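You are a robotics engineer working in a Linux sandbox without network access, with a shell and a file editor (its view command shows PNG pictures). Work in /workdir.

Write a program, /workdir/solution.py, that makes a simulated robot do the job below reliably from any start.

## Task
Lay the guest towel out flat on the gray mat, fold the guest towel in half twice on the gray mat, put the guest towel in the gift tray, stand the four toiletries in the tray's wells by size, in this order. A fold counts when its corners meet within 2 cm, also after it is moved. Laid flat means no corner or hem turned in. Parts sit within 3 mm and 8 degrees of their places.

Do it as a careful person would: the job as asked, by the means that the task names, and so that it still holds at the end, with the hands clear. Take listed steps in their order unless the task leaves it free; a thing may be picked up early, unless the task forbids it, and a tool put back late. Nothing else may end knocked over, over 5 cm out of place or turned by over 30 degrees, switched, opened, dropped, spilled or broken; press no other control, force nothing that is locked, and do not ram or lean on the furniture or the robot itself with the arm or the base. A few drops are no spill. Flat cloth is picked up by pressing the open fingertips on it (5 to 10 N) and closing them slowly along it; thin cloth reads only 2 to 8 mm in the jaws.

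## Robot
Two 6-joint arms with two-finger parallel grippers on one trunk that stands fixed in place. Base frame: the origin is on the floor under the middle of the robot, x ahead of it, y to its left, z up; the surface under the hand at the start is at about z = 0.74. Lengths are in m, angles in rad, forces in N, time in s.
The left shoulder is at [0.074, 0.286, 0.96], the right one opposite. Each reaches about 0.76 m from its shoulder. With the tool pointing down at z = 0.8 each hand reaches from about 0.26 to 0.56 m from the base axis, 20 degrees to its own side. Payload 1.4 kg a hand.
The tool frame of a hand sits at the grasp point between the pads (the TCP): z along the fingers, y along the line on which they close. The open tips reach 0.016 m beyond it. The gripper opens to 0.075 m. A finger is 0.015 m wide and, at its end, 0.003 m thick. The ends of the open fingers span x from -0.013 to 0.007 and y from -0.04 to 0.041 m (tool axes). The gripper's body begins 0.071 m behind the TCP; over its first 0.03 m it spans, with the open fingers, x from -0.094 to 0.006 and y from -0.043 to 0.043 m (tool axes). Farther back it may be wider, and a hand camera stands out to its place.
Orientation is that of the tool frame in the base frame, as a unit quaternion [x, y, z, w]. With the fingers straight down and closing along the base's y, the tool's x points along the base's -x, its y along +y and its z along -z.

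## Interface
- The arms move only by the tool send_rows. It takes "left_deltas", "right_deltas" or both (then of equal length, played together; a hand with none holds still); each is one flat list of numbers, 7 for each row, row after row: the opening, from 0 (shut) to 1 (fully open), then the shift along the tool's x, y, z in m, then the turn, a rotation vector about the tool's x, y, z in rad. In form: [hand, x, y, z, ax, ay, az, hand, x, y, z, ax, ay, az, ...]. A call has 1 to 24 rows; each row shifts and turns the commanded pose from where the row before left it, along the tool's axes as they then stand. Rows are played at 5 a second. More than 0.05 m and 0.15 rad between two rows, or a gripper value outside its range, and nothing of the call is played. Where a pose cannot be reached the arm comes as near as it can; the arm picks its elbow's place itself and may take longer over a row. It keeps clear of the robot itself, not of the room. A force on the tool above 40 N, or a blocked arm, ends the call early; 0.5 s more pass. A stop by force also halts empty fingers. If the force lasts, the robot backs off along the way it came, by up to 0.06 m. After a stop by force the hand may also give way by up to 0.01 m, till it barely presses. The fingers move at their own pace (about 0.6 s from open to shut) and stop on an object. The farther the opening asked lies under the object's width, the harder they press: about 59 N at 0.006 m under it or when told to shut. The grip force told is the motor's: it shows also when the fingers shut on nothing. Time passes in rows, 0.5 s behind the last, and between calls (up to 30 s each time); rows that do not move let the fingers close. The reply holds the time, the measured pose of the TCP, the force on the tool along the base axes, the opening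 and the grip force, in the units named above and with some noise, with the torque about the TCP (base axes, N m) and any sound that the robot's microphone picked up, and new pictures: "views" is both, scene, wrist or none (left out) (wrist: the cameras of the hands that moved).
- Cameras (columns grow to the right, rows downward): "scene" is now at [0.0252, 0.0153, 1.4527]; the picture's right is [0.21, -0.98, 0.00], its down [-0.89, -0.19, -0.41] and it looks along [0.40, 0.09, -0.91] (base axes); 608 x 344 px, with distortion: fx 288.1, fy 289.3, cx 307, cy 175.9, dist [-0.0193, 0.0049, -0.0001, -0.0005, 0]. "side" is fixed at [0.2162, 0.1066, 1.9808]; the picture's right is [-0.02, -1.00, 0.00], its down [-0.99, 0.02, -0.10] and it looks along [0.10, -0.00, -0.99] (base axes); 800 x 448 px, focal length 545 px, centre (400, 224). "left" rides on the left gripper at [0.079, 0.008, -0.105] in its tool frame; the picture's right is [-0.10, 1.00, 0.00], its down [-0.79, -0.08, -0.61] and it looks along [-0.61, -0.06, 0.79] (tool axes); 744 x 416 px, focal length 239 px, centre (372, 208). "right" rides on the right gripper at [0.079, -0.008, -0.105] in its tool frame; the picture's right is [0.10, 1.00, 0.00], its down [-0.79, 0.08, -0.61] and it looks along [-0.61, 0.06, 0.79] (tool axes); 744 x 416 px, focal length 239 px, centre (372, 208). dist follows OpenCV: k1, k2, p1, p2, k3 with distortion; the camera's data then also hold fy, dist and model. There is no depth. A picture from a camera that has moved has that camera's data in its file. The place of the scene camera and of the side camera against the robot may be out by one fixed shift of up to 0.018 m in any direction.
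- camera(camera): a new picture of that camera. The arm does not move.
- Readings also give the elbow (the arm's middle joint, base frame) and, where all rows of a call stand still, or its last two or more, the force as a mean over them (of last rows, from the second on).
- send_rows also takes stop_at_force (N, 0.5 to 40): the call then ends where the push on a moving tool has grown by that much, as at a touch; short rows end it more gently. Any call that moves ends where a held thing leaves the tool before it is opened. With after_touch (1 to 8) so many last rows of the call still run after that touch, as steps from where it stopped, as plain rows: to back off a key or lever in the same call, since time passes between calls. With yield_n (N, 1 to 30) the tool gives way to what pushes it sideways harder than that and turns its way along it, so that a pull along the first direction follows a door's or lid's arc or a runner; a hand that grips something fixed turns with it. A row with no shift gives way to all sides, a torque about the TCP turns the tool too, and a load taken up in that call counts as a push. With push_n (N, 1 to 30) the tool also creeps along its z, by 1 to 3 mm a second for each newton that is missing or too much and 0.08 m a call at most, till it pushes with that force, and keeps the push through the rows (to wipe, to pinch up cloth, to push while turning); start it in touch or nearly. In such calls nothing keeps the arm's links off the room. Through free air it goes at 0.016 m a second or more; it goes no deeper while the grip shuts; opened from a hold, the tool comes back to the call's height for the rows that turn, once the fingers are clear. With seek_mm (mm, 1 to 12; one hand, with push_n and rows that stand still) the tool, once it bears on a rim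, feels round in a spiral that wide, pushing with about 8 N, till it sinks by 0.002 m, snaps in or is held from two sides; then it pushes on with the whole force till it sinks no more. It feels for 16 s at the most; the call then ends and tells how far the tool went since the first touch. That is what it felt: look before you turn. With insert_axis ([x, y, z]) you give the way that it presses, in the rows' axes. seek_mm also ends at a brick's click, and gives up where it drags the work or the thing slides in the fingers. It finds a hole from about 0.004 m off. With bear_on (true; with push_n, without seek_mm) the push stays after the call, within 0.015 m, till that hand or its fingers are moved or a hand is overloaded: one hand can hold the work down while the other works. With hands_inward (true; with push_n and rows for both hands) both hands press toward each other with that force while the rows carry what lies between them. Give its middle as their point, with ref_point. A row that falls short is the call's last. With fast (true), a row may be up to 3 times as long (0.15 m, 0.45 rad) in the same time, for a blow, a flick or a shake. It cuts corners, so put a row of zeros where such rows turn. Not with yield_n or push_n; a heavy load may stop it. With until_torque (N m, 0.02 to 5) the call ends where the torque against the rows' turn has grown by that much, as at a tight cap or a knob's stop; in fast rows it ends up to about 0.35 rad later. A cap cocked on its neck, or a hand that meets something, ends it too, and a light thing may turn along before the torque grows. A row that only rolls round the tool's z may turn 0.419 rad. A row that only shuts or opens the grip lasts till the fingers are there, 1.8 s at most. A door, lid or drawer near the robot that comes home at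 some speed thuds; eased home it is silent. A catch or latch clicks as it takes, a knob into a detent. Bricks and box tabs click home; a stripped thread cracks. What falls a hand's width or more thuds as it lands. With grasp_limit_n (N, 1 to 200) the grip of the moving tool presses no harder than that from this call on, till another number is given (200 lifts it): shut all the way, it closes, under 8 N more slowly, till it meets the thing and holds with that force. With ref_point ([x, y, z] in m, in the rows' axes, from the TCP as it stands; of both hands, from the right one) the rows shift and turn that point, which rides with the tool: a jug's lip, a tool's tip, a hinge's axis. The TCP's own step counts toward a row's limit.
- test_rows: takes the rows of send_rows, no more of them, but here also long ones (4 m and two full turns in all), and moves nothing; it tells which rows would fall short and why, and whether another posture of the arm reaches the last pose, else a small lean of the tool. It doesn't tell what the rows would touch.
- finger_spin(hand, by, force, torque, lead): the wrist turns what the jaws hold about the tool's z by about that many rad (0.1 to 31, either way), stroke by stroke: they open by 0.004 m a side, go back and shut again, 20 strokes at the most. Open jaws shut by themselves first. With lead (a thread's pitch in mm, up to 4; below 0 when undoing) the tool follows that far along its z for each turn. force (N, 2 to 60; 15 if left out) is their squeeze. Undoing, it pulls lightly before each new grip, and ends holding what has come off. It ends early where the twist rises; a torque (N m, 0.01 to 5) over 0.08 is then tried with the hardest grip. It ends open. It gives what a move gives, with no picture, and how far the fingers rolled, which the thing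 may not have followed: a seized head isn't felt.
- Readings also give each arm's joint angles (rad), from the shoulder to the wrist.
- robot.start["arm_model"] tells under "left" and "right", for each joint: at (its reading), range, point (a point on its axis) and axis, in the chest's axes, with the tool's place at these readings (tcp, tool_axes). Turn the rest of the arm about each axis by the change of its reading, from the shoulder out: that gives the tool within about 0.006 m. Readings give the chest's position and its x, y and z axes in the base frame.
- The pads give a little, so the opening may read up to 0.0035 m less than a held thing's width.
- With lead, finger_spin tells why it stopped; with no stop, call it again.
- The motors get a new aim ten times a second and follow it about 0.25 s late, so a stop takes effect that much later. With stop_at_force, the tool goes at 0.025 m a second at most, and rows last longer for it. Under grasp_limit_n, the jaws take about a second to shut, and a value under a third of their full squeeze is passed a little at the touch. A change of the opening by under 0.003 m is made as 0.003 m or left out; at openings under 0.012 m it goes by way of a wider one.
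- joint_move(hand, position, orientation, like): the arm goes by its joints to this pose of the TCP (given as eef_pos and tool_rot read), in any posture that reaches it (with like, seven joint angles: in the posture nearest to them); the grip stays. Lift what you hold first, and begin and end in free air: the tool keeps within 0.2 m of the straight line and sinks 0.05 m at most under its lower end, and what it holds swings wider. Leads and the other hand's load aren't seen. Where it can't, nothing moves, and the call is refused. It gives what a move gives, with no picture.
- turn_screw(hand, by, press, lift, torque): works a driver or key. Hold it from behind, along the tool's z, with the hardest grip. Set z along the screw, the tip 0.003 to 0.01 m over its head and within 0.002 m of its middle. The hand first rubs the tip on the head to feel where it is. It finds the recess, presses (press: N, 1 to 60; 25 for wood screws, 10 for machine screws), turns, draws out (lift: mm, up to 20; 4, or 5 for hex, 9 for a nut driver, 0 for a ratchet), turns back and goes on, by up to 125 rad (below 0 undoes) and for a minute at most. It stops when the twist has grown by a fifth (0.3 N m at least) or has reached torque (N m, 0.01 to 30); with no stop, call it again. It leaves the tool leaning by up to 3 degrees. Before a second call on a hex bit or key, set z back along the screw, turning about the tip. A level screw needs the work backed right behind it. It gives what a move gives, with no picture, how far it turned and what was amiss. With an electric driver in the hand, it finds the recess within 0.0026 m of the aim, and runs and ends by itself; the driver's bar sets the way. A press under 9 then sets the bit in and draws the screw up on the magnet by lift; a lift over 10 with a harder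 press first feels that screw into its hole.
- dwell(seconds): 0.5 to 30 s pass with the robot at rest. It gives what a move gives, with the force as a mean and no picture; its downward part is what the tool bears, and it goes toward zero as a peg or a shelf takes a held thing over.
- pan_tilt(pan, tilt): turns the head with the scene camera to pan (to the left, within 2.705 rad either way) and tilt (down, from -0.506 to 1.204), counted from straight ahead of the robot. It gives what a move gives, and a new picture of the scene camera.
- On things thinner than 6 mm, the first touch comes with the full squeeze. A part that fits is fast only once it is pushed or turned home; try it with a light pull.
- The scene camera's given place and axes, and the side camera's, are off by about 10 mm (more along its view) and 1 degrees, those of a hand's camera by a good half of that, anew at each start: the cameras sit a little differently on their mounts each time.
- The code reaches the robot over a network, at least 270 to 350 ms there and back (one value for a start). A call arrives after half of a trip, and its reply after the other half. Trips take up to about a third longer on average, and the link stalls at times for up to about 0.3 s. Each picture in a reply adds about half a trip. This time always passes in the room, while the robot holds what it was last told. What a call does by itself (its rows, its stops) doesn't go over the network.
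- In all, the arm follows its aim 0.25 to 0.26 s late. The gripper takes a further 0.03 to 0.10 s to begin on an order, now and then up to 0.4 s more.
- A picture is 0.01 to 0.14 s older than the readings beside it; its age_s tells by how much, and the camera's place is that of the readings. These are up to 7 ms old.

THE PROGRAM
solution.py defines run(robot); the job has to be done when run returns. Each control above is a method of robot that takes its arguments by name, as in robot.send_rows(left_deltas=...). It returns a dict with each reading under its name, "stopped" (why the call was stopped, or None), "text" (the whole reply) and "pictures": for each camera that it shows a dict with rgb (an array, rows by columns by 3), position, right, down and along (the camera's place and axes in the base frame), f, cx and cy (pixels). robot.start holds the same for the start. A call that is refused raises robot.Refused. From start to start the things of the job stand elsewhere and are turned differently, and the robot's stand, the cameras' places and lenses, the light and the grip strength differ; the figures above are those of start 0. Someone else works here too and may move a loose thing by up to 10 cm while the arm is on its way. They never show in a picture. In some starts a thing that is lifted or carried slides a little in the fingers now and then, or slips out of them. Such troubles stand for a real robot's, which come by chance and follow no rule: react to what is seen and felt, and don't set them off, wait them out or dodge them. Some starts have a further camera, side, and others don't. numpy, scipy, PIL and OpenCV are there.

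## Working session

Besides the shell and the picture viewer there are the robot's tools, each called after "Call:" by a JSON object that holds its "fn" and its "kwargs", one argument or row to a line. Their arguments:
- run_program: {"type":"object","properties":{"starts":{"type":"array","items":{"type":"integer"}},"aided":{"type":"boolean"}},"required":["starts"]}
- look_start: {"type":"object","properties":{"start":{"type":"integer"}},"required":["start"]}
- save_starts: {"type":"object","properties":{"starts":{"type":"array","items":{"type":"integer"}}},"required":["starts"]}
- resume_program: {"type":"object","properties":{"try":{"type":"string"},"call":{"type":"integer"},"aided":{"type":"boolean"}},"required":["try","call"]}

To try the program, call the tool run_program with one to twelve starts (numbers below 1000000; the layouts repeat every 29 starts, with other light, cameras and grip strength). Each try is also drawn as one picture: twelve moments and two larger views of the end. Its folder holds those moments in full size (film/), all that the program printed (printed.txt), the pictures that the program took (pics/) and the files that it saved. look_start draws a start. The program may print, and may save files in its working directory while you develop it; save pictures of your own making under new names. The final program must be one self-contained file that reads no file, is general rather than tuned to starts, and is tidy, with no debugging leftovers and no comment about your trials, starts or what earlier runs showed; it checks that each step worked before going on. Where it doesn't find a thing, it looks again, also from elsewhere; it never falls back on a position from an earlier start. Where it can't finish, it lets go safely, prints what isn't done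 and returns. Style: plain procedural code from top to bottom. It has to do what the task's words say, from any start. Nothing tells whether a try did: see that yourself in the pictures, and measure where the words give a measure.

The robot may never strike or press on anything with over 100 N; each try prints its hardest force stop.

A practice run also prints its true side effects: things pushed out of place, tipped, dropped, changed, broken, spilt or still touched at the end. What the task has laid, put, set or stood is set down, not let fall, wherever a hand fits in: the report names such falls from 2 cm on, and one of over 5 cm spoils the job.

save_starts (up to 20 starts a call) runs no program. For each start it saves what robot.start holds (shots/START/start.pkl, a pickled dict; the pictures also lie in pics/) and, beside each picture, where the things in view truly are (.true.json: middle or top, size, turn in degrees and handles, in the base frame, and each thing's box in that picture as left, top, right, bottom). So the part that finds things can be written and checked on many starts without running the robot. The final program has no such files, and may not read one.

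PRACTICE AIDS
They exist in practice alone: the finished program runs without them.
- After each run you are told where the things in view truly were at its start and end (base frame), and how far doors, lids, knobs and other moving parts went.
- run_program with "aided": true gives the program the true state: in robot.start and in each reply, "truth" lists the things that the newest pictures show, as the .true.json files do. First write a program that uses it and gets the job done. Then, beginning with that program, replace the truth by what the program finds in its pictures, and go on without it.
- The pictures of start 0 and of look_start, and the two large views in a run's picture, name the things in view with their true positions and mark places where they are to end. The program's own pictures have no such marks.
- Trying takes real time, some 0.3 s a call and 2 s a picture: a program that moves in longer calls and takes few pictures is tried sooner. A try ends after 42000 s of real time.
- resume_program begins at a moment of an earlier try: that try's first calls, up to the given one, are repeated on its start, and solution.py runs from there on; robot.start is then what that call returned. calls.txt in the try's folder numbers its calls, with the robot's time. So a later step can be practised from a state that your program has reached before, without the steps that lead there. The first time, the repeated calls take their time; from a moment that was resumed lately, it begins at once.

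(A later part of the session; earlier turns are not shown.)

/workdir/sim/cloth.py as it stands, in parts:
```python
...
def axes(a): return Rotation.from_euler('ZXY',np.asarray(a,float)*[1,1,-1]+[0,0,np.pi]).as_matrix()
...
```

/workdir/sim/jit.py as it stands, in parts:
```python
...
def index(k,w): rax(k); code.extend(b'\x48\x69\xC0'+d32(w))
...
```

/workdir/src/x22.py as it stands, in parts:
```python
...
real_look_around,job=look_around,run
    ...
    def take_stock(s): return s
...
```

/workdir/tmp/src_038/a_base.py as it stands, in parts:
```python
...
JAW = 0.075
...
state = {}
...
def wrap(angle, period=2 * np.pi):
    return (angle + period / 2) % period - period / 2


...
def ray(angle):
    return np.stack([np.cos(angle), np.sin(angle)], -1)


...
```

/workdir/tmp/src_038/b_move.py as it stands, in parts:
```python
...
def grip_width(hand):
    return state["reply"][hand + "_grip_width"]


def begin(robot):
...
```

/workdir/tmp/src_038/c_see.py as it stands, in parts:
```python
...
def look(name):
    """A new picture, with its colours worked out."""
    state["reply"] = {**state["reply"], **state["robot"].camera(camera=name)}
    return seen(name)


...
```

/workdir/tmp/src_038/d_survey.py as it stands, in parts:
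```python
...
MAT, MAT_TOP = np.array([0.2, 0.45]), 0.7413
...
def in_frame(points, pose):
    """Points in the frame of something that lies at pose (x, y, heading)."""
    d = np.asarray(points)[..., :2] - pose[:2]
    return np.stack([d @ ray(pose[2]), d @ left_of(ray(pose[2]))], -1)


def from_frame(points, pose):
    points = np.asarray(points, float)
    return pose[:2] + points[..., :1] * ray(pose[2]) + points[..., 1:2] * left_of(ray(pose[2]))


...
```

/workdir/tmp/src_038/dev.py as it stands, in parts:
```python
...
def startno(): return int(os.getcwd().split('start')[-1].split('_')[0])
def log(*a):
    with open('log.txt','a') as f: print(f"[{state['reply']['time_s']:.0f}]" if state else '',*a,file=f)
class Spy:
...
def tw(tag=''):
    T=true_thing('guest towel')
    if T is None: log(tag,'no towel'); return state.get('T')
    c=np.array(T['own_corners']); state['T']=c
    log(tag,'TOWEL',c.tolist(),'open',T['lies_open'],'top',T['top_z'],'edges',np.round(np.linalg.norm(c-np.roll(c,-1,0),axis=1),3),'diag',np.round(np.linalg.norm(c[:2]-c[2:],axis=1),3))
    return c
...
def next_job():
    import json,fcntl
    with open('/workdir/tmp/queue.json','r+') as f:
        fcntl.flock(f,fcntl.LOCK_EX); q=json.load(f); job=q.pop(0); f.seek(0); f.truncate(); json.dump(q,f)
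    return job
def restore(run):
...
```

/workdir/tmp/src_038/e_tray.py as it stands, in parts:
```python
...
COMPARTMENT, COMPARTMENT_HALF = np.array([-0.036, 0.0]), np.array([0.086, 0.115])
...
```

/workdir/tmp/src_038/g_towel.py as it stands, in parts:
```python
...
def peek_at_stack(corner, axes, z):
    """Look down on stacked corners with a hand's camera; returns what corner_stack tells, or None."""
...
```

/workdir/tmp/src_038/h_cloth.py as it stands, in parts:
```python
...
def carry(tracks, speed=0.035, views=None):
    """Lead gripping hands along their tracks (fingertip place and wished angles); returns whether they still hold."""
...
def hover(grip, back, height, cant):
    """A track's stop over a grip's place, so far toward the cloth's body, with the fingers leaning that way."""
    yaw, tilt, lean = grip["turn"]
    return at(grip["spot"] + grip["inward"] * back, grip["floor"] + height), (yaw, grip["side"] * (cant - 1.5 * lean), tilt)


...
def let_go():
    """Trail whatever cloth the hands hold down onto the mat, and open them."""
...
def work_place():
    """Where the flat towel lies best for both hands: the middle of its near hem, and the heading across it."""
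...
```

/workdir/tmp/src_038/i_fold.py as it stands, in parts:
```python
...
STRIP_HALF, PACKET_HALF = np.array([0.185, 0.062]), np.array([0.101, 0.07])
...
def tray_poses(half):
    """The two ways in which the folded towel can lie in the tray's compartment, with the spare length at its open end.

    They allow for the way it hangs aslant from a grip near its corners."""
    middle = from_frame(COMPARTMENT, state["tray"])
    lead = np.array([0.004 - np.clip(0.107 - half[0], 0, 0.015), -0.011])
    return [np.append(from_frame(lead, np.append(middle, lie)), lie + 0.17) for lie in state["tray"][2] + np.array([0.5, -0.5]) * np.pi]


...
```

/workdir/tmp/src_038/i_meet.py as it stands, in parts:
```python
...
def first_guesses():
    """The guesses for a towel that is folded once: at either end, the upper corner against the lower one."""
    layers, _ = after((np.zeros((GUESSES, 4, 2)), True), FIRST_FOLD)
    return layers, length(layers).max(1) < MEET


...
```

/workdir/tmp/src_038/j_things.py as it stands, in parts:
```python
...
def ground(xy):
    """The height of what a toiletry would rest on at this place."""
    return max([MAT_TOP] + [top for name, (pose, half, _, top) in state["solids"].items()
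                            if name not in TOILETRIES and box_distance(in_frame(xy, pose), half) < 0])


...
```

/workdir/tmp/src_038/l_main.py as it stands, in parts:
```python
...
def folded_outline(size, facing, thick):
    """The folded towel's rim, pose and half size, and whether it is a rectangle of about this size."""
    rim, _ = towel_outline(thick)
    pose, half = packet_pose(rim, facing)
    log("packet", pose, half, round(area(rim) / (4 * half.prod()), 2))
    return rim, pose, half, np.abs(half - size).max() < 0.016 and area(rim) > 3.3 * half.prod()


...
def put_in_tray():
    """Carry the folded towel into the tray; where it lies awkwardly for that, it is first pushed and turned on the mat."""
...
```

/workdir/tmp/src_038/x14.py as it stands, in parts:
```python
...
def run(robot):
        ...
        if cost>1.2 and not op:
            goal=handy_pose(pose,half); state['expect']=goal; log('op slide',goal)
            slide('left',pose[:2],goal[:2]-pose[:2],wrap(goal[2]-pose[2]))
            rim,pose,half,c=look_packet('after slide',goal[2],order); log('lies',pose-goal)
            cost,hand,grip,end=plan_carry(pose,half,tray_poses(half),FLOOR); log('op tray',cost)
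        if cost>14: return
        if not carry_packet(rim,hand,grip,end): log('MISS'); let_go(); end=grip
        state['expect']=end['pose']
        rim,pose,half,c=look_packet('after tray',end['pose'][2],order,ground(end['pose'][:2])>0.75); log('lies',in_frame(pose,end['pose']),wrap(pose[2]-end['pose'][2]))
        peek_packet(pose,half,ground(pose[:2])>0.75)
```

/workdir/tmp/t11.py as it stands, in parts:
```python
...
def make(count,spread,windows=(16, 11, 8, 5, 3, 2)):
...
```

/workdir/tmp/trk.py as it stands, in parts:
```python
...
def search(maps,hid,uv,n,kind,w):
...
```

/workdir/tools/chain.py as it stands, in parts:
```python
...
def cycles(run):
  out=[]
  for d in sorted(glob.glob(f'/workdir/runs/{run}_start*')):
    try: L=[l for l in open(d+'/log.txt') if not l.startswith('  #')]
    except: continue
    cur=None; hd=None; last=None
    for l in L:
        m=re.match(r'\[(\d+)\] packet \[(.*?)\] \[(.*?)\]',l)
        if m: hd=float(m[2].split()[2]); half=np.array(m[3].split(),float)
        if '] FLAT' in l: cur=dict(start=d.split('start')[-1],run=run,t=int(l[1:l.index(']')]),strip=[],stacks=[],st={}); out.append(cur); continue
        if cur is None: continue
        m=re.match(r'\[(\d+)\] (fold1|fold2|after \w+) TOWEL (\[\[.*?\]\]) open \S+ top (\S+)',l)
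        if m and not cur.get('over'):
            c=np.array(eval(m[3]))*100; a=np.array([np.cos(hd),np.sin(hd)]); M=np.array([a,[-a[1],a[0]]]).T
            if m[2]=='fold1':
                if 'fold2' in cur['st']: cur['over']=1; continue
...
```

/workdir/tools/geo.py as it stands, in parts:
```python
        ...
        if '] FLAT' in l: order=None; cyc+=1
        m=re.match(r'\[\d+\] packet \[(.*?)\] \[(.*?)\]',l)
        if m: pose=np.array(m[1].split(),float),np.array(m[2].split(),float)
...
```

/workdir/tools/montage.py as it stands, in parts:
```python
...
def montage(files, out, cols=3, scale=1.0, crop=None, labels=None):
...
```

```bash
cd /workdir && sed -i 's/^    v=\[np.array(x.split(),float) for x in re.findall(r.\\\[(.\*?)\\\].,info\[0\])\]/    if len(info)<2: continue\n&/' tmp/carries.py && python tmp/carries.py 038 | tail -8
cat > src/x23.py <<'E'

DEV_VIEWS,DEV_SCENE,DEV_BOTH='both','scene','both'
def now(): return state['reply']['time_s']
def spent(): return 0.0
def dev_strip(): tw('fold1')
def dev_stack(found,corner,axes,cost): tw('peek'); log('stack',None if found is None else (np.round(corner+found[0]@axes,4).tolist(),round(float(found[1]),2)),axes.tolist(),round(cost,2))
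def run(robot):
    import re
    try:
        robot=Spy(robot); begin(robot); job=next_job(); t=now(); restore(job['run']); log(job); print(job)
        P=[l for l in open(f"/workdir/runs/{job['run']}/log.txt") if re.match(r'\[\d+\] packet',l) and int(l[1:l.index(']')])<=t+1]
        state['open']=float(re.search(r'packet \[(.*?)\]',P[-1])[1].split()[2])+job.get('turned',0)
        state.update(place=work_place(),berth=0.015,guesses=first_guesses())
        exec(job.get('code',''),globals())
        look('scene'); tw('fold2')
        lies=put_in_tray(); log('STATE',lies); let_go()
        if lies=='in the tray':
            rim,pose,half,regular=folded_outline(PACKET_HALF,state['open'],0.016); tw('after tray')
            local=in_frame(rim,state['tray'])-COMPARTMENT; low,high=np.percentile(local,[2,98],axis=0)
            log('lies',in_frame(pose,state['expect']),wrap(pose[2]-state['expect'][2]),low+COMPARTMENT_HALF,COMPARTMENT_HALF-high)
            peek_at_stack(from_frame(half,pose),ray(pose[2]+np.array([0,np.pi/2])),ground(pose[:2])+0.018)
    except Exception:
        import traceback; log('ERROR',traceback.format_exc()); print(traceback.format_exc()[-400:])
E
cat tools/build.sh; grep -n "def begin" -A16 src/a_base.py src/b_move.py | head -40
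```

```text
038 4975 16 (606, 1517) l-1 r0.31 ask+0.3 tilt+0.00 | etilt+0.00 cant0.75 sl0.45 | w 18.4 al +2.3 +2.5 +3.5 ac +0.2 +0.1 +0.3 z3.5 span3.3
038 5006 18 (114, 287) l-1 r0.30 ask-0.1 tilt+0.00 | etilt+0.00 cant0.75 sl0.45 | w 19.400000000000002 al +0.7 +0.6 +1.9 ac +0.6 +0.7 +0.8 z2.9 span1.5
038 5042 25 (633, 1649) l1 r0.33 ask+0.0 tilt+0.00 | etilt-0.12 cant0.75 sl0.45 | w 15.7 al +0.7 +1.6 +2.1 ac +0.6 +0.5 +1.0 z3.5 span1.6
038 5089 14 (109, 279) l1 r0.35 ask+0.2 tilt+0.00 | etilt+0.00 cant0.65 sl1.1 | w 17.3 al +0.5 +0.9 +1.6 ac +0.2 +0.1 +0.6 z3.1 span1.3
038 5089 14 (614, 1624) l1 r0.32 ask+0.1 tilt+0.00 | etilt+0.00 cant0.60 sl1.1 | w 15.7 al +0.3 +0.4 +0.2 ac +0.0 +0.3 +0.9 z1.6 span2.0
038 5210 19 (111, 274) l1 r0.36 ask+0.2 tilt+0.00 | etilt+0.00 cant0.70 sl0.75 | w 16.2 al +1.5 +0.8 +1.5 ac +0.1 +0.2 +0.5 z1.8 span1.6
038 5210 19 (456, 1180) l1 r0.34 ask+0.2 tilt+0.00 | etilt+0.00 cant0.70 sl0.75 | w 15.8 al +1.1 +1.2 +1.3 ac +0.0 +0.4 +0.9 z1.8 span1.0
038 5232 12 (163, 410) l1 r0.33 ask+0.2 tilt+0.00 | etilt+0.00 cant0.75 sl0.45 | w 19.099999999999998 al +1.5 +1.8 +1.5 ac -0.7 -0.7 -0.8 z2.7 span1.8
#!/bin/bash
cd /workdir; cat $(for n in "$@"; do echo src/$n.py; done) > solution.py; python -m py_compile solution.py && wc -l solution.py
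src/b_move.py:22:def begin(robot):
src/b_move.py-23-    state.clear()
src/b_move.py-24-    state.update(robot=robot, reply=robot.start, head=np.zeros(6), cast={}, solids={}, things={}, berth=0.0, fetches=0, began=time.monotonic())
src/b_move.py-25-    state["error"] = {h: np.zeros(13) for h in HANDS}
src/b_move.py-26-    state["mount"] = {h: np.zeros(3) for h in HANDS}
src/b_move.py-27-    state["sent"] = {h: reading(h) for h in HANDS}
src/b_move.py-28-    state["aim"] = {h: reading(h) for h in HANDS}
src/b_move.py-29-    state["jaw"] = {h: min(grip_width(h), JAW) for h in HANDS}
src/b_move.py-30-
src/b_move.py-31-
src/b_move.py-32-def spent():
src/b_move.py-33-    """The share of its time that the job has used."""
src/b_move.py-34-    return max(state["reply"]["time_s"] / 6000, (time.monotonic() - state["began"]) / 36000)
src/b_move.py-35-
src/b_move.py-36-
src/b_move.py-37-def step(p=None, R=None, jaw=None, rows=1):
src/b_move.py-38-    """One leg of a path; what is left out stays as it was."""
```

```bash
cd /workdir && tools/build.sh a_base b_move c_see d_survey e_tray f_hand g_towel h_cloth i_fold i_meet j_things k_wells l_main dev x23 && cat > tmp/setq.py <<'E'
import json,sys
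json.dump(eval(sys.argv[1]),open('/workdir/tmp/queue.json','w'))
E
python - <<'E'
s=open('/workdir/src/x23.py').read()
s=s.replace("job=next_job(); t=now(); restore(job['run'])","job=next_job(); t=now(); job['run']='%s_start%d'%(job.get('from','038'),startno()); restore(job['run'])")
open('/workdir/src/x23.py','w').write(s)
E
ls runs | grep -v '^0[0-3][0-9]_start[0-9]*$' | tail -5; tools/build.sh a_base b_move c_see d_survey e_tray f_hand g_towel h_cloth i_fold i_meet j_things k_wells l_main dev x23; python tmp/setq.py "[{}]*3"
```

```text
2832 solution.py
2832 solution.py
```

Call:
{"fn": "resume_program", "kwargs": {
  "try": "038_start4940",
  "call": 116,
  "aided": true
}}

```text
start 4940: the program ran to its end; ended at 359 s after 30 calls; force stops 0; side effects: none; picture: runs/039_start4940/film.png
truly, at the start (base frame, m): guest towel middle [0.393, 0.432, 0.761], its own corners [[0.353, 0.538, 0.743], [0.325, 0.381, 0.743], [0.294, 0.329, 0.743], [0.407, 0.526, 0.787]], 31% lying open; gray mat top [0.371, 0.24, 0.74], turned -90.0 degrees; gift tray top [0.505, 0.069, 0.755], turned 178.0 degrees; gift tray middle [0.469, 0.071, 0.762], turned 178.0 degrees; hand cream pot middle [0.255, 0.001, 0.774], turned -89.0 degrees; rose oil vial middle [0.258, -0.125, 0.785], turned -89.0 degrees; bath salts tube middle [0.358, -0.121, 0.779], turned 92.0 degrees; balm stick middle [0.284, 0.064, 0.783], turned 167.0 degrees; black prep board middle [0.383, -0.014, 0.745], turned -89.0 degrees
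truly, at the end (base frame, m): guest towel middle [0.505, 0.06, 0.769], its own corners [[0.444, 0.144, 0.778], [0.444, 0.149, 0.768], [0.439, 0.147, 0.762], [0.452, 0.144, 0.758]], 25% lying open; gray mat top [0.371, 0.24, 0.74], turned -90.0 degrees; gift tray top [0.505, 0.069, 0.755], turned 178.0 degrees; gift tray middle [0.469, 0.071, 0.762], turned 178.0 degrees; hand cream pot middle [0.255, 0.001, 0.774], turned -89.0 degrees; rose oil vial middle [0.258, -0.125, 0.785], turned -89.0 degrees; bath salts tube middle [0.358, -0.121, 0.779], turned 92.0 degrees; balm stick middle [0.284, 0.064, 0.783], turned 167.0 degrees; black prep board middle [0.383, -0.014, 0.745], turned -89.0 degrees
{'run': '038_start4940'}
```

Call:
{"fn": "resume_program", "kwargs": {
  "try": "038_start5006",
  "call": 114,
  "aided": true
}}

```text
start 5006: the program ran to its end; ended at 364 s after 30 calls; force stops 0; side effects: none; picture: runs/040_start5006/film.png
truly, at the start (base frame, m): guest towel middle [0.493, 0.432, 0.761], its own corners [[0.453, 0.538, 0.743], [0.425, 0.381, 0.743], [0.394, 0.329, 0.743], [0.507, 0.526, 0.787]], 31% lying open; gray mat top [0.471, 0.24, 0.74], turned -90.0 degrees; gift tray top [0.541, 0.047, 0.755], turned -173.0 degrees; gift tray middle [0.506, 0.043, 0.762], turned -173.0 degrees; hand cream pot middle [0.324, -0.04, 0.774], turned -90.0 degrees; rose oil vial middle [0.324, -0.166, 0.785], turned -90.0 degrees; bath salts tube middle [0.324, 0.04, 0.779], turned -90.0 degrees; balm stick middle [0.324, -0.108, 0.783], turned -90.0 degrees; black prep board middle [0.452, -0.057, 0.745], turned -90.0 degrees
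truly, at the end (base frame, m): guest towel middle [0.538, 0.036, 0.77], its own corners [[0.478, 0.123, 0.778], [0.487, 0.13, 0.765], [0.476, 0.121, 0.764], [0.47, 0.116, 0.758]], 26% lying open; gray mat top [0.471, 0.24, 0.74], turned -90.0 degrees; gift tray top [0.541, 0.047, 0.755], turned -173.0 degrees; gift tray middle [0.506, 0.043, 0.762], turned -173.0 degrees; hand cream pot middle [0.324, -0.04, 0.774], turned -90.0 degrees; rose oil vial middle [0.324, -0.166, 0.785], turned -90.0 degrees; bath salts tube middle [0.324, 0.04, 0.779], turned -90.0 degrees; balm stick middle [0.324, -0.108, 0.783], turned -90.0 degrees; black prep board middle [0.452, -0.057, 0.745], turned -90.0 degrees
{'run': '038_start5006'}
```

Call:
{"fn": "resume_program", "kwargs": {
  "try": "038_start5210",
  "call": 111,
  "aided": true
}}

```text
start 5210: the program ran to its end; ended at 329 s after 22 calls; force stops 0; side effects: none; picture: runs/041_start5210/film.png
truly, at the start (base frame, m): guest towel middle [0.493, 0.432, 0.761], its own corners [[0.453, 0.538, 0.743], [0.425, 0.381, 0.743], [0.394, 0.329, 0.743], [0.507, 0.526, 0.787]], 31% lying open; gray mat top [0.471, 0.24, 0.74], turned -90.0 degrees; gift tray top [0.494, -0.005, 0.755], turned -89.0 degrees; gift tray middle [0.494, -0.041, 0.762], turned -89.0 degrees; hand cream pot middle [0.326, -0.026, 0.774], turned -89.0 degrees; rose oil vial middle [0.328, -0.152, 0.785], turned -89.0 degrees; bath salts tube middle [0.325, 0.054, 0.779], turned -89.0 degrees; balm stick middle [0.327, -0.079, 0.783], turned 152.0 degrees; black prep board middle [0.454, -0.042, 0.745], turned -89.0 degrees
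truly, at the end (base frame, m): guest towel middle [0.502, 0.0, 0.768], its own corners [[0.413, -0.057, 0.777], [0.41, -0.057, 0.766], [0.413, -0.067, 0.761], [0.425, -0.066, 0.758]], 26% lying open; gray mat top [0.471, 0.24, 0.74], turned -90.0 degrees; gift tray top [0.494, -0.005, 0.755], turned -89.0 degrees; gift tray middle [0.494, -0.041, 0.762], turned -89.0 degrees; hand cream pot middle [0.326, -0.026, 0.774], turned -89.0 degrees; rose oil vial middle [0.328, -0.152, 0.785], turned -89.0 degrees; bath salts tube middle [0.325, 0.054, 0.779], turned -89.0 degrees; balm stick middle [0.327, -0.079, 0.783], turned 152.0 degrees; black prep board middle [0.454, -0.042, 0.745], turned -89.0 degrees
{'run': '038_start5210'}
```

```bash
cd /workdir && cat > tmp/rs.py <<'E'
import sys,re,glob,numpy as np
f=lambda v:' '.join('%+.1f'%x for x in np.ravel(v))
for run in sys.argv[1:]:
  for d in sorted(glob.glob(f'runs/{run}_start*')):
    L=[l for l in open(d+'/log.txt') if not l.startswith('  #')]
    print(d,[l.strip()[:200] for l in L if "{'" in l][:1]); order=None; hd=None
    for l in L:
        m=re.match(r'\[(\d+)\] packet \[(.*?)\]',l)
        if m: hd=float(m[2].split()[2])
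        m=re.match(r'\[(\d+)\] carry .*\[(.*?)\]$',l.strip())
        if m: hend=float(m[2].split()[2])-.17
        if re.match(r'\[\d+\] (carry|hanging|slip|lies|closed|ERROR|STATE)',l): print('     ',re.sub(r'\s+',' ',l.strip())[:170])
        m=re.match(r'\[(\d+)\] (fold2|after \w+|nipped|over4|opened|x\w+) TOWEL (\[\[.*?\]\]) open \S+ top (\S+)',l)
        if m:
            c=np.array(eval(m[3]))*100
            if order is None: order=np.argsort(c[:,2]); 
            h=hd if m[2] not in('opened','over4') and m[2][0]!='x' else hend
            if h is None:
                h=float(re.search(r'packet \[(.*?)\]',''.join(L))[1].split()[2])
            a=np.array([np.cos(h),np.sin(h)]); M=np.array([a,[-a[1],a[0]]]).T; c=c[order]; o=(c[1:,:2]-c[0,:2])@M
            print('  %-11s al %s ac %s z %s span %.1f'%(m[2],f(o[:,0]),f(o[:,1]),f(c[:,2]-74.13),np.linalg.norm(c[:,None,:2]-c[:,:2],axis=-1).max()),'b',f(c[0,:2]@M))
E
python tmp/rs.py 039 040 041; ls runs/039_start4940/pics | tr '\n' ' '
```

```text
runs/039_start4940 ["[286] {'run': '038_start4940'}"]
  fold2       al -0.6 -0.4 -1.1 ac +1.4 +1.0 +0.5 z +0.2 +0.8 +1.3 +2.3 span 1.5 b -20.6 +45.6
  after slide al -0.7 -0.3 -1.4 ac +1.5 +0.8 +0.4 z +0.2 +0.8 +1.3 +2.1 span 1.6 b +32.8 -46.4
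      [312] carry left -1 [0.3923 0. 0. ] [0.125 0. 0. ] 0.75 0.45 [0.5157 0.0512 1.6958]
      [330] closed left [-0.0027 0.0044 -0.0016] 0.0221 [-4.2, 14.3, 15.5]
  nipped      al +1.2 +1.4 +0.5 ac +1.3 +0.6 +0.3 z +0.2 +1.3 +1.8 +4.9 span 1.8 b +28.8 -46.5
      [333] hanging 0.0192
  over4       al +1.0 +0.9 -0.8 ac +1.7 +1.0 +0.4 z +16.3 +17.6 +18.3 +21.0 span 2.3 b -0.7 -47.8
      [345] slip [0.0007 0.0013 0.0293] [ 0.1249 -0.7455 0.0037] 0.0172
  opened      al +1.4 +2.1 +1.9 ac +1.4 +1.0 +0.9 z +2.2 +3.4 +4.7 +7.1 span 2.3 b +12.6 -44.5
      [351] STATE in the tray
  after tray  al +0.3 +0.5 +0.0 ac +1.3 +0.8 +0.8 z +1.7 +2.1 +2.7 +3.7 span 1.3 b +14.4 -45.2
      [355] lies [0.0003 0.0097] -0.1250094439299918 [0.0059 0.0265] [0.0074 0.0063]
runs/040_start5006 ["[287] {'run': '038_start5006'}"]
  fold2       al -0.3 +0.1 -0.7 ac -0.3 -1.2 -0.8 z +0.2 +0.8 +1.3 +2.6 span 1.2 b -16.9 +50.3
  after slide al -0.3 +0.4 -0.4 ac -0.5 -1.6 -1.2 z +0.2 +0.8 +1.3 +2.0 span 1.6 b +40.3 -33.1
      [315] carry left -1 [0. 0. 0.] [0.2857 0. 0. ] 0.75 0.45 [0.5534 0.0362 1.8565]
      [335] closed left [-0.0015 -0.0064 0.0026] 0.0194 [4.3, 3.6, 1.5]
  nipped      al +0.6 +1.2 -0.1 ac -0.8 -1.6 -0.8 z +0.3 +1.8 +3.0 +4.9 span 2.0 b +36.5 -33.3
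      [337] hanging 0.0191
  over4       al +1.3 +1.9 +0.4 ac -0.6 -1.3 -0.6 z +14.4 +16.0 +17.5 +19.3 span 2.3 b -11.4 -49.6
      [349] slip [0.0034 0.001 0.0314] [ 0.2634 -0.7483 0.0296] 0.0169
  opened      al +0.6 +1.6 +1.3 ac -0.2 -1.2 -0.7 z +2.0 +3.6 +5.0 +7.9 span 2.0 b +3.1 -48.2
      [355] STATE in the tray
  after tray  al +0.5 +1.3 +0.6 ac -0.6 -1.8 -0.8 z +1.7 +2.3 +2.4 +3.7 span 2.2 b +8.2 -47.7
      [359] lies [-0.0009 0.0126] -0.2144096871607184 [0.005 0.0252] [0.0009 0.0042]
runs/041_start5210 ["[274] {'run': '038_start5210'}"]
  fold2       al -0.4 +0.5 -0.4 ac +0.0 -1.2 -1.4 z +0.2 +0.8 +1.5 +2.5 span 1.5 b -15.3 +48.3
      [278] carry left 1 [0.1244 0. 0. ] [-1.3826 0. 0. ] 0.7 0.75 [0.4994 0.0038 3.3297]
      [298] closed left [-0.0031 0.004 0.0018] 0.0196 [2.1, -2.4, 1.0]
  nipped      al +0.7 +2.7 +1.5 ac +0.0 -1.3 -0.8 z +0.2 +0.9 +4.0 +4.8 span 3.0 b -19.6 +47.9
      [301] hanging 0.0162
  over4       al +0.4 +3.1 +1.9 ac +0.4 -1.0 -0.3 z +15.0 +16.5 +19.5 +19.9 span 3.2 b -58.6 +4.7
      [314] slip [ 0.0035 -0.0045 0.0348] [-1.3695 0.712 0.0196] 0.0139
  opened      al +0.1 +2.8 +2.1 ac +0.3 -0.6 -0.4 z +2.4 +3.8 +6.4 +7.2 span 2.8 b -45.8 +7.6
      [320] STATE in the tray
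  after tray  al +1.2 +1.5 +1.2 ac +0.1 -0.9 -0.9 z +1.7 +2.0 +2.5 +3.6 span 1.7 b -42.4 +7.1
      [324] lies [-0.0031 0.0044] -0.17666280571798154 [0.0085 0.0244] [0.0225 0.0012]
150_left.json 150_left.png 151_scene.json 151_scene.png 153_scene.json 153_scene.png 154_scene.json 154_scene.png 163_scene.json 163_scene.png 164_left.json 164_left.png 174_scene.json 174_scene.png 175_left.json 175_left.png 175_scene.json 175_scene.png 178_left.json 178_left.png 178_scene.json 178_scene.png 181_scene.json 181_scene.png 182_left.json 182_left.png 
```

```bash
cd /workdir && for r in 039_start4940 040_start5006 041_start5210; do grep -E '^  #' runs/$r/log.txt | grep png | sed -E 's/ real=[0-9]+//' | cut -c1-60,150-260 | awk '{print $1,$2,$NF}' | tr '\n' ';'; echo; done; cat tools/montage.py
```

```text
#1 t=None ['151_scene.png'];#3 t=None ['153_scene.png'];#4 t=None ['154_scene.png'];#12 t=None ['163_scene.png'];#13 t=315.3 'vi'];#22 t=None ['174_scene.png'];#23 t=339.0 e.png'];#26 t=347.6 png'];#29 t=None ['181_scene.png'];#30 t=358.8 'v];
#1 t=None ['149_scene.png'];#3 t=None ['151_scene.png'];#4 t=None ['152_scene.png'];#12 t=None ['161_scene.png'];#13 t=319.2 'vng'];#22 t=None ['172_scene.png'];#23 t=343.1 png'];#26 t=351.6 ng'];#29 t=None ['179_scene.png'];#30 t=363.3 'vg'];
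#1 t=None ['144_scene.png'];#3 t=None ['146_scene.png'];#4 t=None ['147_scene.png'];#5 t=283.0 'vi];#14 t=None ['158_scene.png'];#15 t=307.8 ne.png'];#18 t=316.1 ng'];#21 t=None ['165_scene.png'];#22 t=328.4 'vg'];
import sys, numpy as np
from PIL import Image, ImageDraw
def montage(files, out, cols=3, scale=1.0, crop=None, labels=None):
    ims=[]
    for i,f in enumerate(files):
        im=Image.open(f).convert('RGB') if isinstance(f,str) else Image.fromarray(f)
        if crop: im=im.crop(crop)
        if scale!=1: im=im.resize((int(im.width*scale),int(im.height*scale)),Image.LANCZOS)
        d=ImageDraw.Draw(im)
        lab=labels[i] if labels else (f if isinstance(f,str) else str(i))
        d.text((3,3),str(lab)[-40:],fill=(255,255,0))
        ims.append(im)
    w=max(i.width for i in ims); h=max(i.height for i in ims)
    rows=(len(ims)+cols-1)//cols
    M=Image.new('RGB',(w*cols,h*rows))
    for k,im in enumerate(ims): M.paste(im,((k%cols)*w,(k//cols)*h))
    M.save(out)
if __name__=='__main__':
    montage(sys.argv[4:],sys.argv[1],int(sys.argv[2]),float(sys.argv[3]))
```

```bash
cd /workdir && ls runs/040_start5006/pics runs/041_start5210/pics | grep left.png | tr '\n' ' '; python - <<'E'
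import sys; sys.path.insert(0,'tools')
from montage import montage
import glob
fs=[]
for r in ('039_start4940','040_start5006','041_start5210'):
    f=sorted(glob.glob(f'runs/{r}/pics/*left.png'))[1:]
    fs+=f[-4:]
montage(fs,'tmp/m.png',4,0.9,crop=(150,60,600,416))
E
```

```text
147_left.png 162_left.png 173_left.png 176_left.png 180_left.png 143_left.png 148_left.png 159_left.png 162_left.png 166_left.png 
```

View /workdir/tmp/m.png

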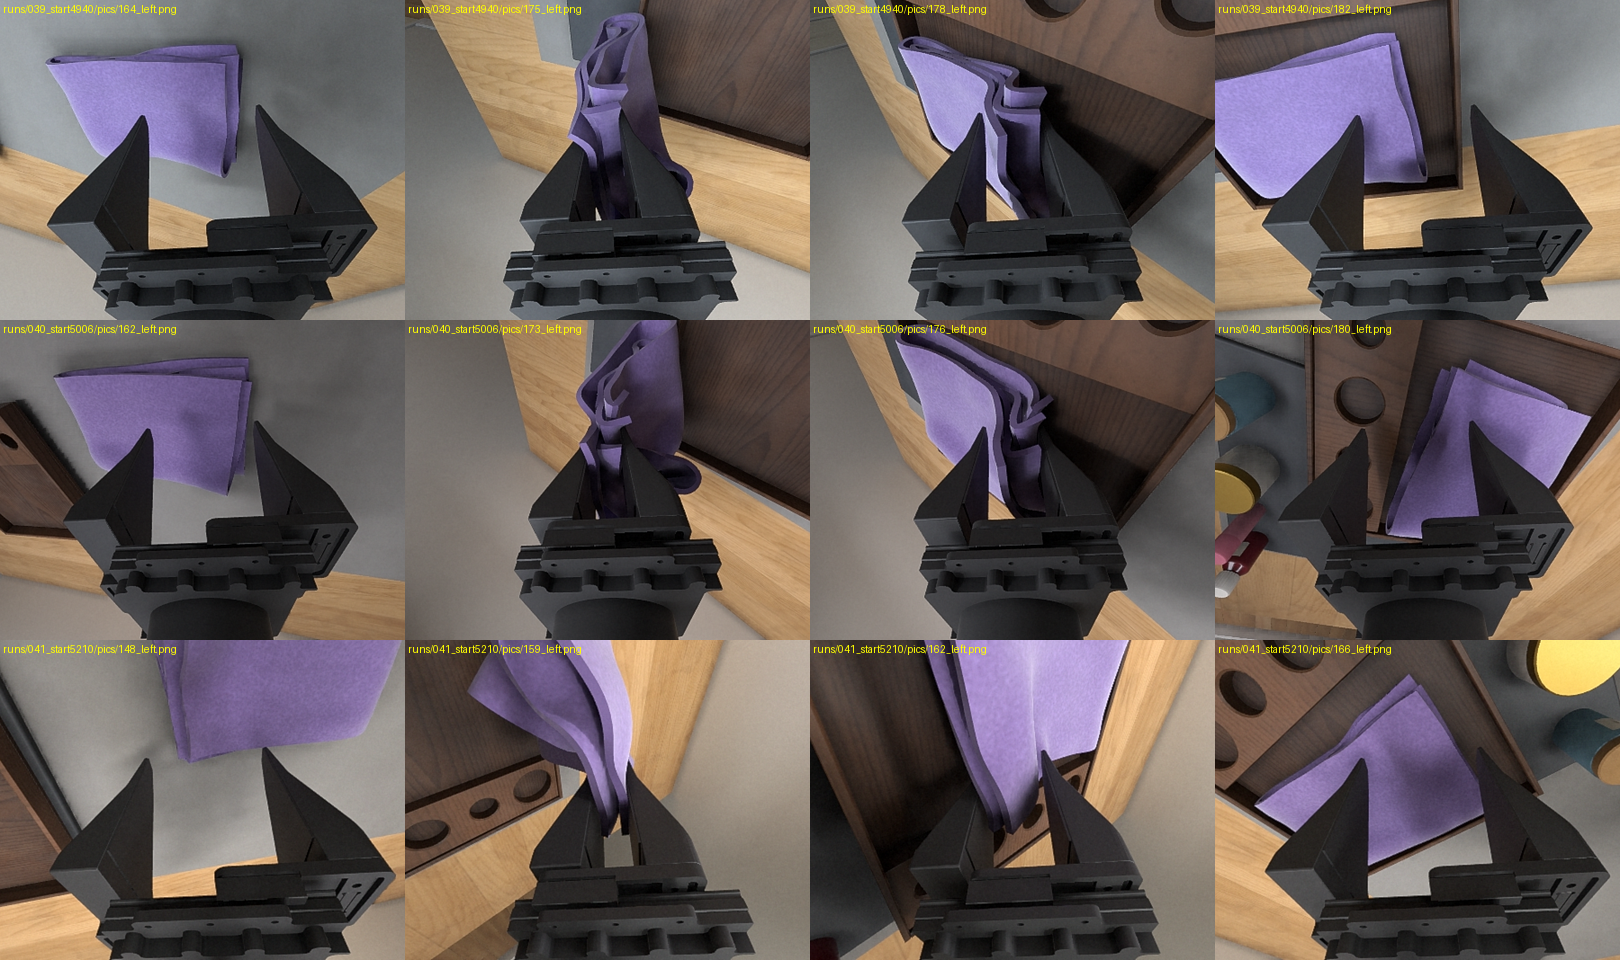

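```bash
cd /workdir && grep -h -m1 -A2 "] landings" runs/038_start{4905,4940,4975,5006,5074,5042}/log.txt | grep -v '^--' | cut -c1-230; grep -hE '^  #' runs/039_start4940/log.txt | sed -n 13,23p | sed -E 's/ real=[0-9]+//' | cut -c1-210
```

```text
[289] landings [(20.22, 'left', 1, 0.3, 1.78), (0.87, 'left', -1, 0.75, 1.78), (0.18, 'right', 1, 0.75, -1.36), (4.53, 'right', -1, 0.3, 1.78)]
[289] plan 8.44 0.18
[289] handy (np.float64(1.2463141563254785), array([ 0.4251,  0.2663, -4.716 ]))
[289] landings [(39.45, 'left', 1, 0.75, 1.7), (1.05, 'left', -1, 0.75, 1.7), (1.67, 'right', 1, 0.75, 4.84), (45.45, 'right', -1, 0.75, 4.84)]
[289] plan 39.27 1.05
[289] handy (np.float64(1.4163399830215404), array([ 0.3958,  0.4113, -4.2455]))
[870] landings [(19.05, 'left', 1, 0.75, 1.77), (1.49, 'left', -1, 0.75, 1.77), (3.31, 'right', 1, 0.4, 4.91), (17.5, 'right', -1, 0.3, 1.77)]
[870] plan 16.95 1.49
[870] handy (np.float64(1.8988931981855097), array([ 0.4256,  0.2671, -4.7171]))
[290] landings [(27.14, 'left', 1, 0.75, 1.86), (1.22, 'left', -1, 0.75, 1.86), (32.21, 'right', 1, 0.75, 5.0), (56.54, 'right', -1, 0.75, 5.0)]
[290] plan 27.16 1.22
[290] handy (np.float64(1.565415314113586), array([ 0.3943,  0.3155, -4.7121]))
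[572] landings [(47.51, 'left', 1, 0.75, 1.53), (1.09, 'left', -1, 0.75, 1.53), (0.58, 'right', 1, 0.75, 4.67), (40.56, 'right', -1, 0.75, 4.67)]
[572] plan 33.57 0.58
[572] handy (np.float64(1.4614343102836629), array([ 0.4256,  0.3254, -4.2478]))
[737] landings [(0.62, 'left', 1, 0.75, 2.17), (1.01, 'left', -1, 0.75, 2.17), (39.96, 'right', 1, 0.75, 2.17), (23.47, 'right', -1, 0.3, 2.17)]
[737] plan 0.63 0.62
[737] carry left 1 [0.0713 0.     0.    ] [-2.5468 -0.12    0.    ] 0.75 0.45 [0.5021 0.042  2.1656]
  #13 t=315.3 send_rows {'left_deltas': 9, 'fast': True, 'views': 'wrist'} l [0.3246, 0.4718, 0.8272] F[0.4, -1.2, 3.6] w0.0749 g0.1   ['164_left.png']
  #14 t=316.9 send_rows {'left_deltas': 3} l [0.3256, 0.4733, 0.7836] F[0.6, -0.3, 2.1] w0.0749 g0.0   []
  #15 t=319.3 send_rows {'left_deltas': 8} l [0.3274, 0.4766, 0.7784] F[-4.3, -2.9, 2.5] w0.0749 g0.1   []
  #16 t=321.7 send_rows {'left_deltas': 8} l [0.327, 0.4754, 0.7803] F[-5.0, -3.2, 1.3] w0.0749 g0.1   []
  #17 t=324.7 send_rows {'push_n': 6.5, 'left_deltas': 11} l [0.3286, 0.4721, 0.7632] F[-0.4, 0.7, 12.4] w0.0747 g0.0   []
  #18 t=328.3 send_rows {'grasp_limit_n': 200, 'left_deltas': 14} l [0.3307, 0.4606, 0.7601] F[-3.5, 10.3, 19.9] w0.0233 g5.7   []
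  #19 t=329.9 send_rows {'grasp_limit_n': 10, 'left_deltas': 4} l [0.3309, 0.4585, 0.7602] F[-4.2, 14.3, 15.5] w0.0221 g7.7   []
  #20 t=332.6 send_rows {'left_deltas': 9} l [0.3908, 0.3434, 0.9428] F[-4.4, -0.8, -1.8] w0.0192 g8.4   []
  #21 t=336.9 send_rows {'left_deltas': 15} l [0.4882, -0.0283, 0.9439] F[-3.6, 1.8, -3.5] w0.0181 g6.3   []
  #22 t=None camera {'camera': 'scene'}   ['174_scene.png']
  #23 t=339.0 send_rows {'left_deltas': 4, 'views': 'both'} l [0.4909, -0.0347, 0.9331] F[-12.6, 6.7, -2.8] w0.0181 g6.7   ['175_left.png', '175_scene.png']
```

```bash
cd /workdir && wc -l runs/039_start4940/calls.txt; sed -n '1,2p;115,131p' runs/039_start4940/calls.txt | cut -c1-120; sed -n '124,128p' runs/040_start5006/calls.txt | cut -c1-120
```

```text
146 runs/039_start4940/calls.txt
1 1.3 s pan_tilt
2 3.0 s send_rows
115 282.0 s camera
116 285.6 s send_rows
117 286.6 s camera
118 289.8 s send_rows
119 290.1 s camera
120 290.6 s camera
121 294.5 s send_rows
122 295.9 s send_rows
123 299.1 s send_rows
124 305.0 s send_rows
125 306.2 s send_rows
126 307.8 s send_rows
127 311.6 s send_rows
128 311.9 s camera
129 315.3 s send_rows
130 316.9 s send_rows
131 319.3 s send_rows
124 310.8 s send_rows
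125 314.6 s send_rows
126 315.0 s camera
127 319.2 s send_rows
128 320.9 s send_rows
```

```bash
cd /workdir && cat >> src/x23.py <<'E'
P=dict(depth=0.06,inset=0.035,tilt=0.0,rise=0.0,squeeze=10,short=True,extra=0.0)
def packet_grip(make, pose, half, side, floor):
    grip = make(from_frame(half - [0, P['inset']], pose), -ray(pose[2]), side, P['depth'], 4, play=0.1, floor=floor)
    if make is clamp: grip['tilt']=P['tilt']; grip['rise']+=P['rise']; grip['jaw']=min(grip['jaw']+P['extra'],JAW)
    if floor > MAT_TOP:
        grip["jaw"] = grip["depth"] + 0.008
    return {**grip, "pose": pose, "hang": 2 * half[0] - P['depth'] - 0.01, "cant": 0.75}
def handy_pose(pose,half,options): return pose,99
real_carry_packet=carry_packet
def carry_packet(hand,grip,end):
    if not P['short']: return real_carry_packet(hand,grip,end)
    tw('nipped'); hang=end['hang']
    carry({hand: [hover(grip, *stop) for stop in ((0.005, 0.04, 0.6), (0.25 * hang, 0.7 * hang, 0.4))]}, 0.03,'wrist'); log('hanging',grip_width(hand)); print(grip_width(hand))
    raise SystemExit
E
python - <<'E'
s=open('/workdir/src/x23.py').read()
s=s.replace("        P=[l for","        Q=[l for").replace("P[-1])[1]","Q[-1])[1]").replace("exec(job.get('code',''),globals())","exec(job.get('code',''),globals()); P.update(job.get('P',{}))").replace("    except Exception:\n        import traceback","    except SystemExit: pass\n    except Exception:\n        import traceback").replace("        look('scene'); tw('fold2')","        tw('fold2'); take_stock.__globals__['take_stock']=lambda s:s")
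s=s.replace("job['run']='%s_start%d'%(job.get('from','038'),startno())","job['run']='%s_start%d'%({4940:'039',5006:'040',5210:'041'}[startno()],startno())")
open('/workdir/src/x23.py','w').write(s)
E
tools/build.sh a_base b_move c_see d_survey e_tray f_hand g_towel h_cloth i_fold i_meet j_things k_wells l_main dev x23; python tmp/setq.py "[{'P':{'tilt':0.25}}]"
```

```text
2847 solution.py
```

Call:
{"fn": "resume_program", "kwargs": {
  "try": "039_start4940",
  "call": 127,
  "aided": true
}}

```text
start 4940: the program ran to its end; ended at 333 s after 9 calls; force stops 0; side effects: guest towel is still touched; picture: runs/042_start4940/film.png
truly, at the start (base frame, m): guest towel middle [0.393, 0.432, 0.761], its own corners [[0.353, 0.538, 0.743], [0.325, 0.381, 0.743], [0.294, 0.329, 0.743], [0.407, 0.526, 0.787]], 31% lying open; gray mat top [0.371, 0.24, 0.74], turned -90.0 degrees; gift tray top [0.505, 0.069, 0.755], turned 178.0 degrees; gift tray middle [0.469, 0.071, 0.762], turned 178.0 degrees; hand cream pot middle [0.255, 0.001, 0.774], turned -89.0 degrees; rose oil vial middle [0.258, -0.125, 0.785], turned -89.0 degrees; bath salts tube middle [0.358, -0.121, 0.779], turned 92.0 degrees; balm stick middle [0.284, 0.064, 0.783], turned 167.0 degrees; black prep board middle [0.383, -0.014, 0.745], turned -89.0 degrees
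truly, at the end (base frame, m): guest towel middle [0.395, 0.396, 0.785], its own corners [[0.331, 0.401, 0.856], [0.327, 0.412, 0.856], [0.325, 0.415, 0.833], [0.342, 0.404, 0.819]], 20% lying open; gray mat top [0.371, 0.24, 0.74], turned -90.0 degrees; gift tray top [0.505, 0.069, 0.755], turned 178.0 degrees; gift tray middle [0.469, 0.071, 0.762], turned 178.0 degrees; hand cream pot middle [0.255, 0.001, 0.774], turned -89.0 degrees; rose oil vial middle [0.258, -0.125, 0.785], turned -89.0 degrees; bath salts tube middle [0.358, -0.121, 0.779], turned 92.0 degrees; balm stick middle [0.284, 0.064, 0.783], turned 167.0 degrees; black prep board middle [0.383, -0.014, 0.745], turned -89.0 degrees
{'P': {'tilt': 0.25}, 'run': '039_start4940'}
0.0163
```

```bash
cd /workdir; python tmp/rs.py 042
```

```text
runs/042_start4940 ["[312] {'P': {'tilt': 0.25}, 'run': '039_start4940'}"]
  fold2       al -0.7 -0.3 -1.4 ac +1.5 +0.8 +0.4 z +0.2 +0.8 +1.3 +2.1 span 1.6 b +32.8 -46.4
      [312] carry left -1 [0.3923 0.25 0. ] [0.125 0. 0. ] 0.75 0.45 [0.5157 0.0512 1.6958]
      [332] closed left [ 0.0021 -0.0031 0.0017] 0.0187 [0.4, 0.3, 0.1]
  nipped      al +1.8 +1.9 +1.0 ac +1.2 +1.0 +1.1 z +0.6 +1.6 +3.9 +4.4 span 2.2 b +27.7 -46.9
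      [333] hanging 0.0163
```

```bash
cd /workdir && sed -i "s/short=True/short=False/" src/x23.py && sed -i "s/^            peek_at_stack.*$//" src/x23.py && sed -i "s/^DEV_VIEWS,DEV_SCENE,DEV_BOTH=.*/DEV_VIEWS,DEV_SCENE,DEV_BOTH=None,None,'wrist'/" src/x23.py && tools/build.sh a_base b_move c_see d_survey e_tray f_hand g_towel h_cloth i_fold i_meet j_things k_wells l_main dev x23; python tmp/setq.py "[{'P':p} for p in ({'tilt':0.2},{'depth':0.05},{'inset':0.055}) for k in range(2)]"
```

```text
2847 solution.py
```

Call:
{"fn": "resume_program", "kwargs": {
  "try": "039_start4940",
  "call": 127,
  "aided": true
}}

```text
start 4940: the program ran to its end; ended at 355 s after 18 calls; force stops 0; side effects: none; picture: runs/043_start4940/film.png
truly, at the start (base frame, m): guest towel middle [0.393, 0.432, 0.761], its own corners [[0.353, 0.538, 0.743], [0.325, 0.381, 0.743], [0.294, 0.329, 0.743], [0.407, 0.526, 0.787]], 31% lying open; gray mat top [0.371, 0.24, 0.74], turned -90.0 degrees; gift tray top [0.505, 0.069, 0.755], turned 178.0 degrees; gift tray middle [0.469, 0.071, 0.762], turned 178.0 degrees; hand cream pot middle [0.255, 0.001, 0.774], turned -89.0 degrees; rose oil vial middle [0.258, -0.125, 0.785], turned -89.0 degrees; bath salts tube middle [0.358, -0.121, 0.779], turned 92.0 degrees; balm stick middle [0.284, 0.064, 0.783], turned 167.0 degrees; black prep board middle [0.383, -0.014, 0.745], turned -89.0 degrees
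truly, at the end (base frame, m): guest towel middle [0.501, 0.041, 0.773], its own corners [[0.461, 0.129, 0.798], [0.459, 0.132, 0.785], [0.452, 0.132, 0.781], [0.456, 0.114, 0.76]], 25% lying open; gray mat top [0.371, 0.24, 0.74], turned -90.0 degrees; gift tray top [0.505, 0.069, 0.755], turned 178.0 degrees; gift tray middle [0.469, 0.071, 0.762], turned 178.0 degrees; hand cream pot middle [0.255, 0.001, 0.774], turned -89.0 degrees; rose oil vial middle [0.258, -0.125, 0.785], turned -89.0 degrees; bath salts tube middle [0.358, -0.121, 0.779], turned 92.0 degrees; balm stick middle [0.284, 0.064, 0.783], turned 167.0 degrees
{'P': {'tilt': 0.2}, 'run': '039_start4940'}
```

Call:
{"fn": "resume_program", "kwargs": {
  "try": "040_start5006",
  "call": 125,
  "aided": true
}}

```text
start 5006: the program ran to its end; ended at 359 s after 18 calls; force stops 1, the hardest at 40 N; side effects: none; picture: runs/044_start5006/film.png
truly, at the start (base frame, m): guest towel middle [0.493, 0.432, 0.761], its own corners [[0.453, 0.538, 0.743], [0.425, 0.381, 0.743], [0.394, 0.329, 0.743], [0.507, 0.526, 0.787]], 31% lying open; gray mat top [0.471, 0.24, 0.74], turned -90.0 degrees; gift tray top [0.541, 0.047, 0.755], turned -173.0 degrees; gift tray middle [0.506, 0.043, 0.762], turned -173.0 degrees; hand cream pot middle [0.324, -0.04, 0.774], turned -90.0 degrees; rose oil vial middle [0.324, -0.166, 0.785], turned -90.0 degrees; bath salts tube middle [0.324, 0.04, 0.779], turned -90.0 degrees; balm stick middle [0.324, -0.108, 0.783], turned -90.0 degrees; black prep board middle [0.452, -0.057, 0.745], turned -90.0 degrees
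truly, at the end (base frame, m): guest towel middle [0.536, 0.022, 0.774], its own corners [[0.489, 0.111, 0.795], [0.491, 0.106, 0.773], [0.481, 0.102, 0.77], [0.478, 0.096, 0.76]], 25% lying open; gray mat top [0.471, 0.24, 0.74], turned -90.0 degrees; gift tray top [0.541, 0.047, 0.755], turned -173.0 degrees; gift tray middle [0.506, 0.043, 0.762], turned -173.0 degrees; hand cream pot middle [0.324, -0.04, 0.774], turned -90.0 degrees; rose oil vial middle [0.324, -0.166, 0.785], turned -90.0 degrees; bath salts tube middle [0.324, 0.04, 0.779], turned -90.0 degrees; balm stick middle [0.324, -0.108, 0.783], turned -90.0 degrees
{'P': {'tilt': 0.2}, 'run': '040_start5006'}
```

Call:
{"fn": "resume_program", "kwargs": {
  "try": "039_start4940",
  "call": 127,
  "aided": true
}}

```text
start 4940: the program ran to its end; ended at 355 s after 18 calls; force stops 0; side effects: none; picture: runs/045_start4940/film.png
truly, at the start (base frame, m): guest towel middle [0.393, 0.432, 0.761], its own corners [[0.353, 0.538, 0.743], [0.325, 0.381, 0.743], [0.294, 0.329, 0.743], [0.407, 0.526, 0.787]], 31% lying open; gray mat top [0.371, 0.24, 0.74], turned -90.0 degrees; gift tray top [0.505, 0.069, 0.755], turned 178.0 degrees; gift tray middle [0.469, 0.071, 0.762], turned 178.0 degrees; hand cream pot middle [0.255, 0.001, 0.774], turned -89.0 degrees; rose oil vial middle [0.258, -0.125, 0.785], turned -89.0 degrees; bath salts tube middle [0.358, -0.121, 0.779], turned 92.0 degrees; balm stick middle [0.284, 0.064, 0.783], turned 167.0 degrees; black prep board middle [0.383, -0.014, 0.745], turned -89.0 degrees
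truly, at the end (base frame, m): guest towel middle [0.499, 0.042, 0.772], its own corners [[0.446, 0.126, 0.794], [0.444, 0.131, 0.775], [0.44, 0.126, 0.765], [0.451, 0.111, 0.763]], 27% lying open; gray mat top [0.371, 0.24, 0.74], turned -90.0 degrees; gift tray top [0.505, 0.069, 0.755], turned 178.0 degrees; gift tray middle [0.469, 0.071, 0.762], turned 178.0 degrees; hand cream pot middle [0.255, 0.001, 0.774], turned -89.0 degrees; rose oil vial middle [0.258, -0.125, 0.785], turned -89.0 degrees; bath salts tube middle [0.358, -0.121, 0.779], turned 92.0 degrees; balm stick middle [0.284, 0.064, 0.783], turned 167.0 degrees
{'P': {'depth': 0.05}, 'run': '039_start4940'}
```

Call:
{"fn": "resume_program", "kwargs": {
  "try": "040_start5006",
  "call": 125,
  "aided": true
}}

```text
start 5006: the program ran to its end; ended at 361 s after 19 calls; force stops 0; side effects: none; picture: runs/046_start5006/film.png
truly, at the start (base frame, m): guest towel middle [0.493, 0.432, 0.761], its own corners [[0.453, 0.538, 0.743], [0.425, 0.381, 0.743], [0.394, 0.329, 0.743], [0.507, 0.526, 0.787]], 31% lying open; gray mat top [0.471, 0.24, 0.74], turned -90.0 degrees; gift tray top [0.541, 0.047, 0.755], turned -173.0 degrees; gift tray middle [0.506, 0.043, 0.762], turned -173.0 degrees; hand cream pot middle [0.324, -0.04, 0.774], turned -90.0 degrees; rose oil vial middle [0.324, -0.166, 0.785], turned -90.0 degrees; bath salts tube middle [0.324, 0.04, 0.779], turned -90.0 degrees; balm stick middle [0.324, -0.108, 0.783], turned -90.0 degrees; black prep board middle [0.452, -0.057, 0.745], turned -90.0 degrees
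truly, at the end (base frame, m): guest towel middle [0.536, 0.017, 0.773], its own corners [[0.48, 0.109, 0.774], [0.485, 0.11, 0.759], [0.485, 0.09, 0.766], [0.471, 0.08, 0.76]], 27% lying open; gray mat top [0.471, 0.24, 0.74], turned -90.0 degrees; gift tray top [0.541, 0.047, 0.755], turned -173.0 degrees; gift tray middle [0.506, 0.043, 0.762], turned -173.0 degrees; hand cream pot middle [0.324, -0.04, 0.774], turned -90.0 degrees; rose oil vial middle [0.324, -0.166, 0.785], turned -90.0 degrees; bath salts tube middle [0.324, 0.04, 0.779], turned -90.0 degrees; balm stick middle [0.324, -0.108, 0.783], turned -90.0 degrees
{'P': {'depth': 0.05}, 'run': '040_start5006'}
```

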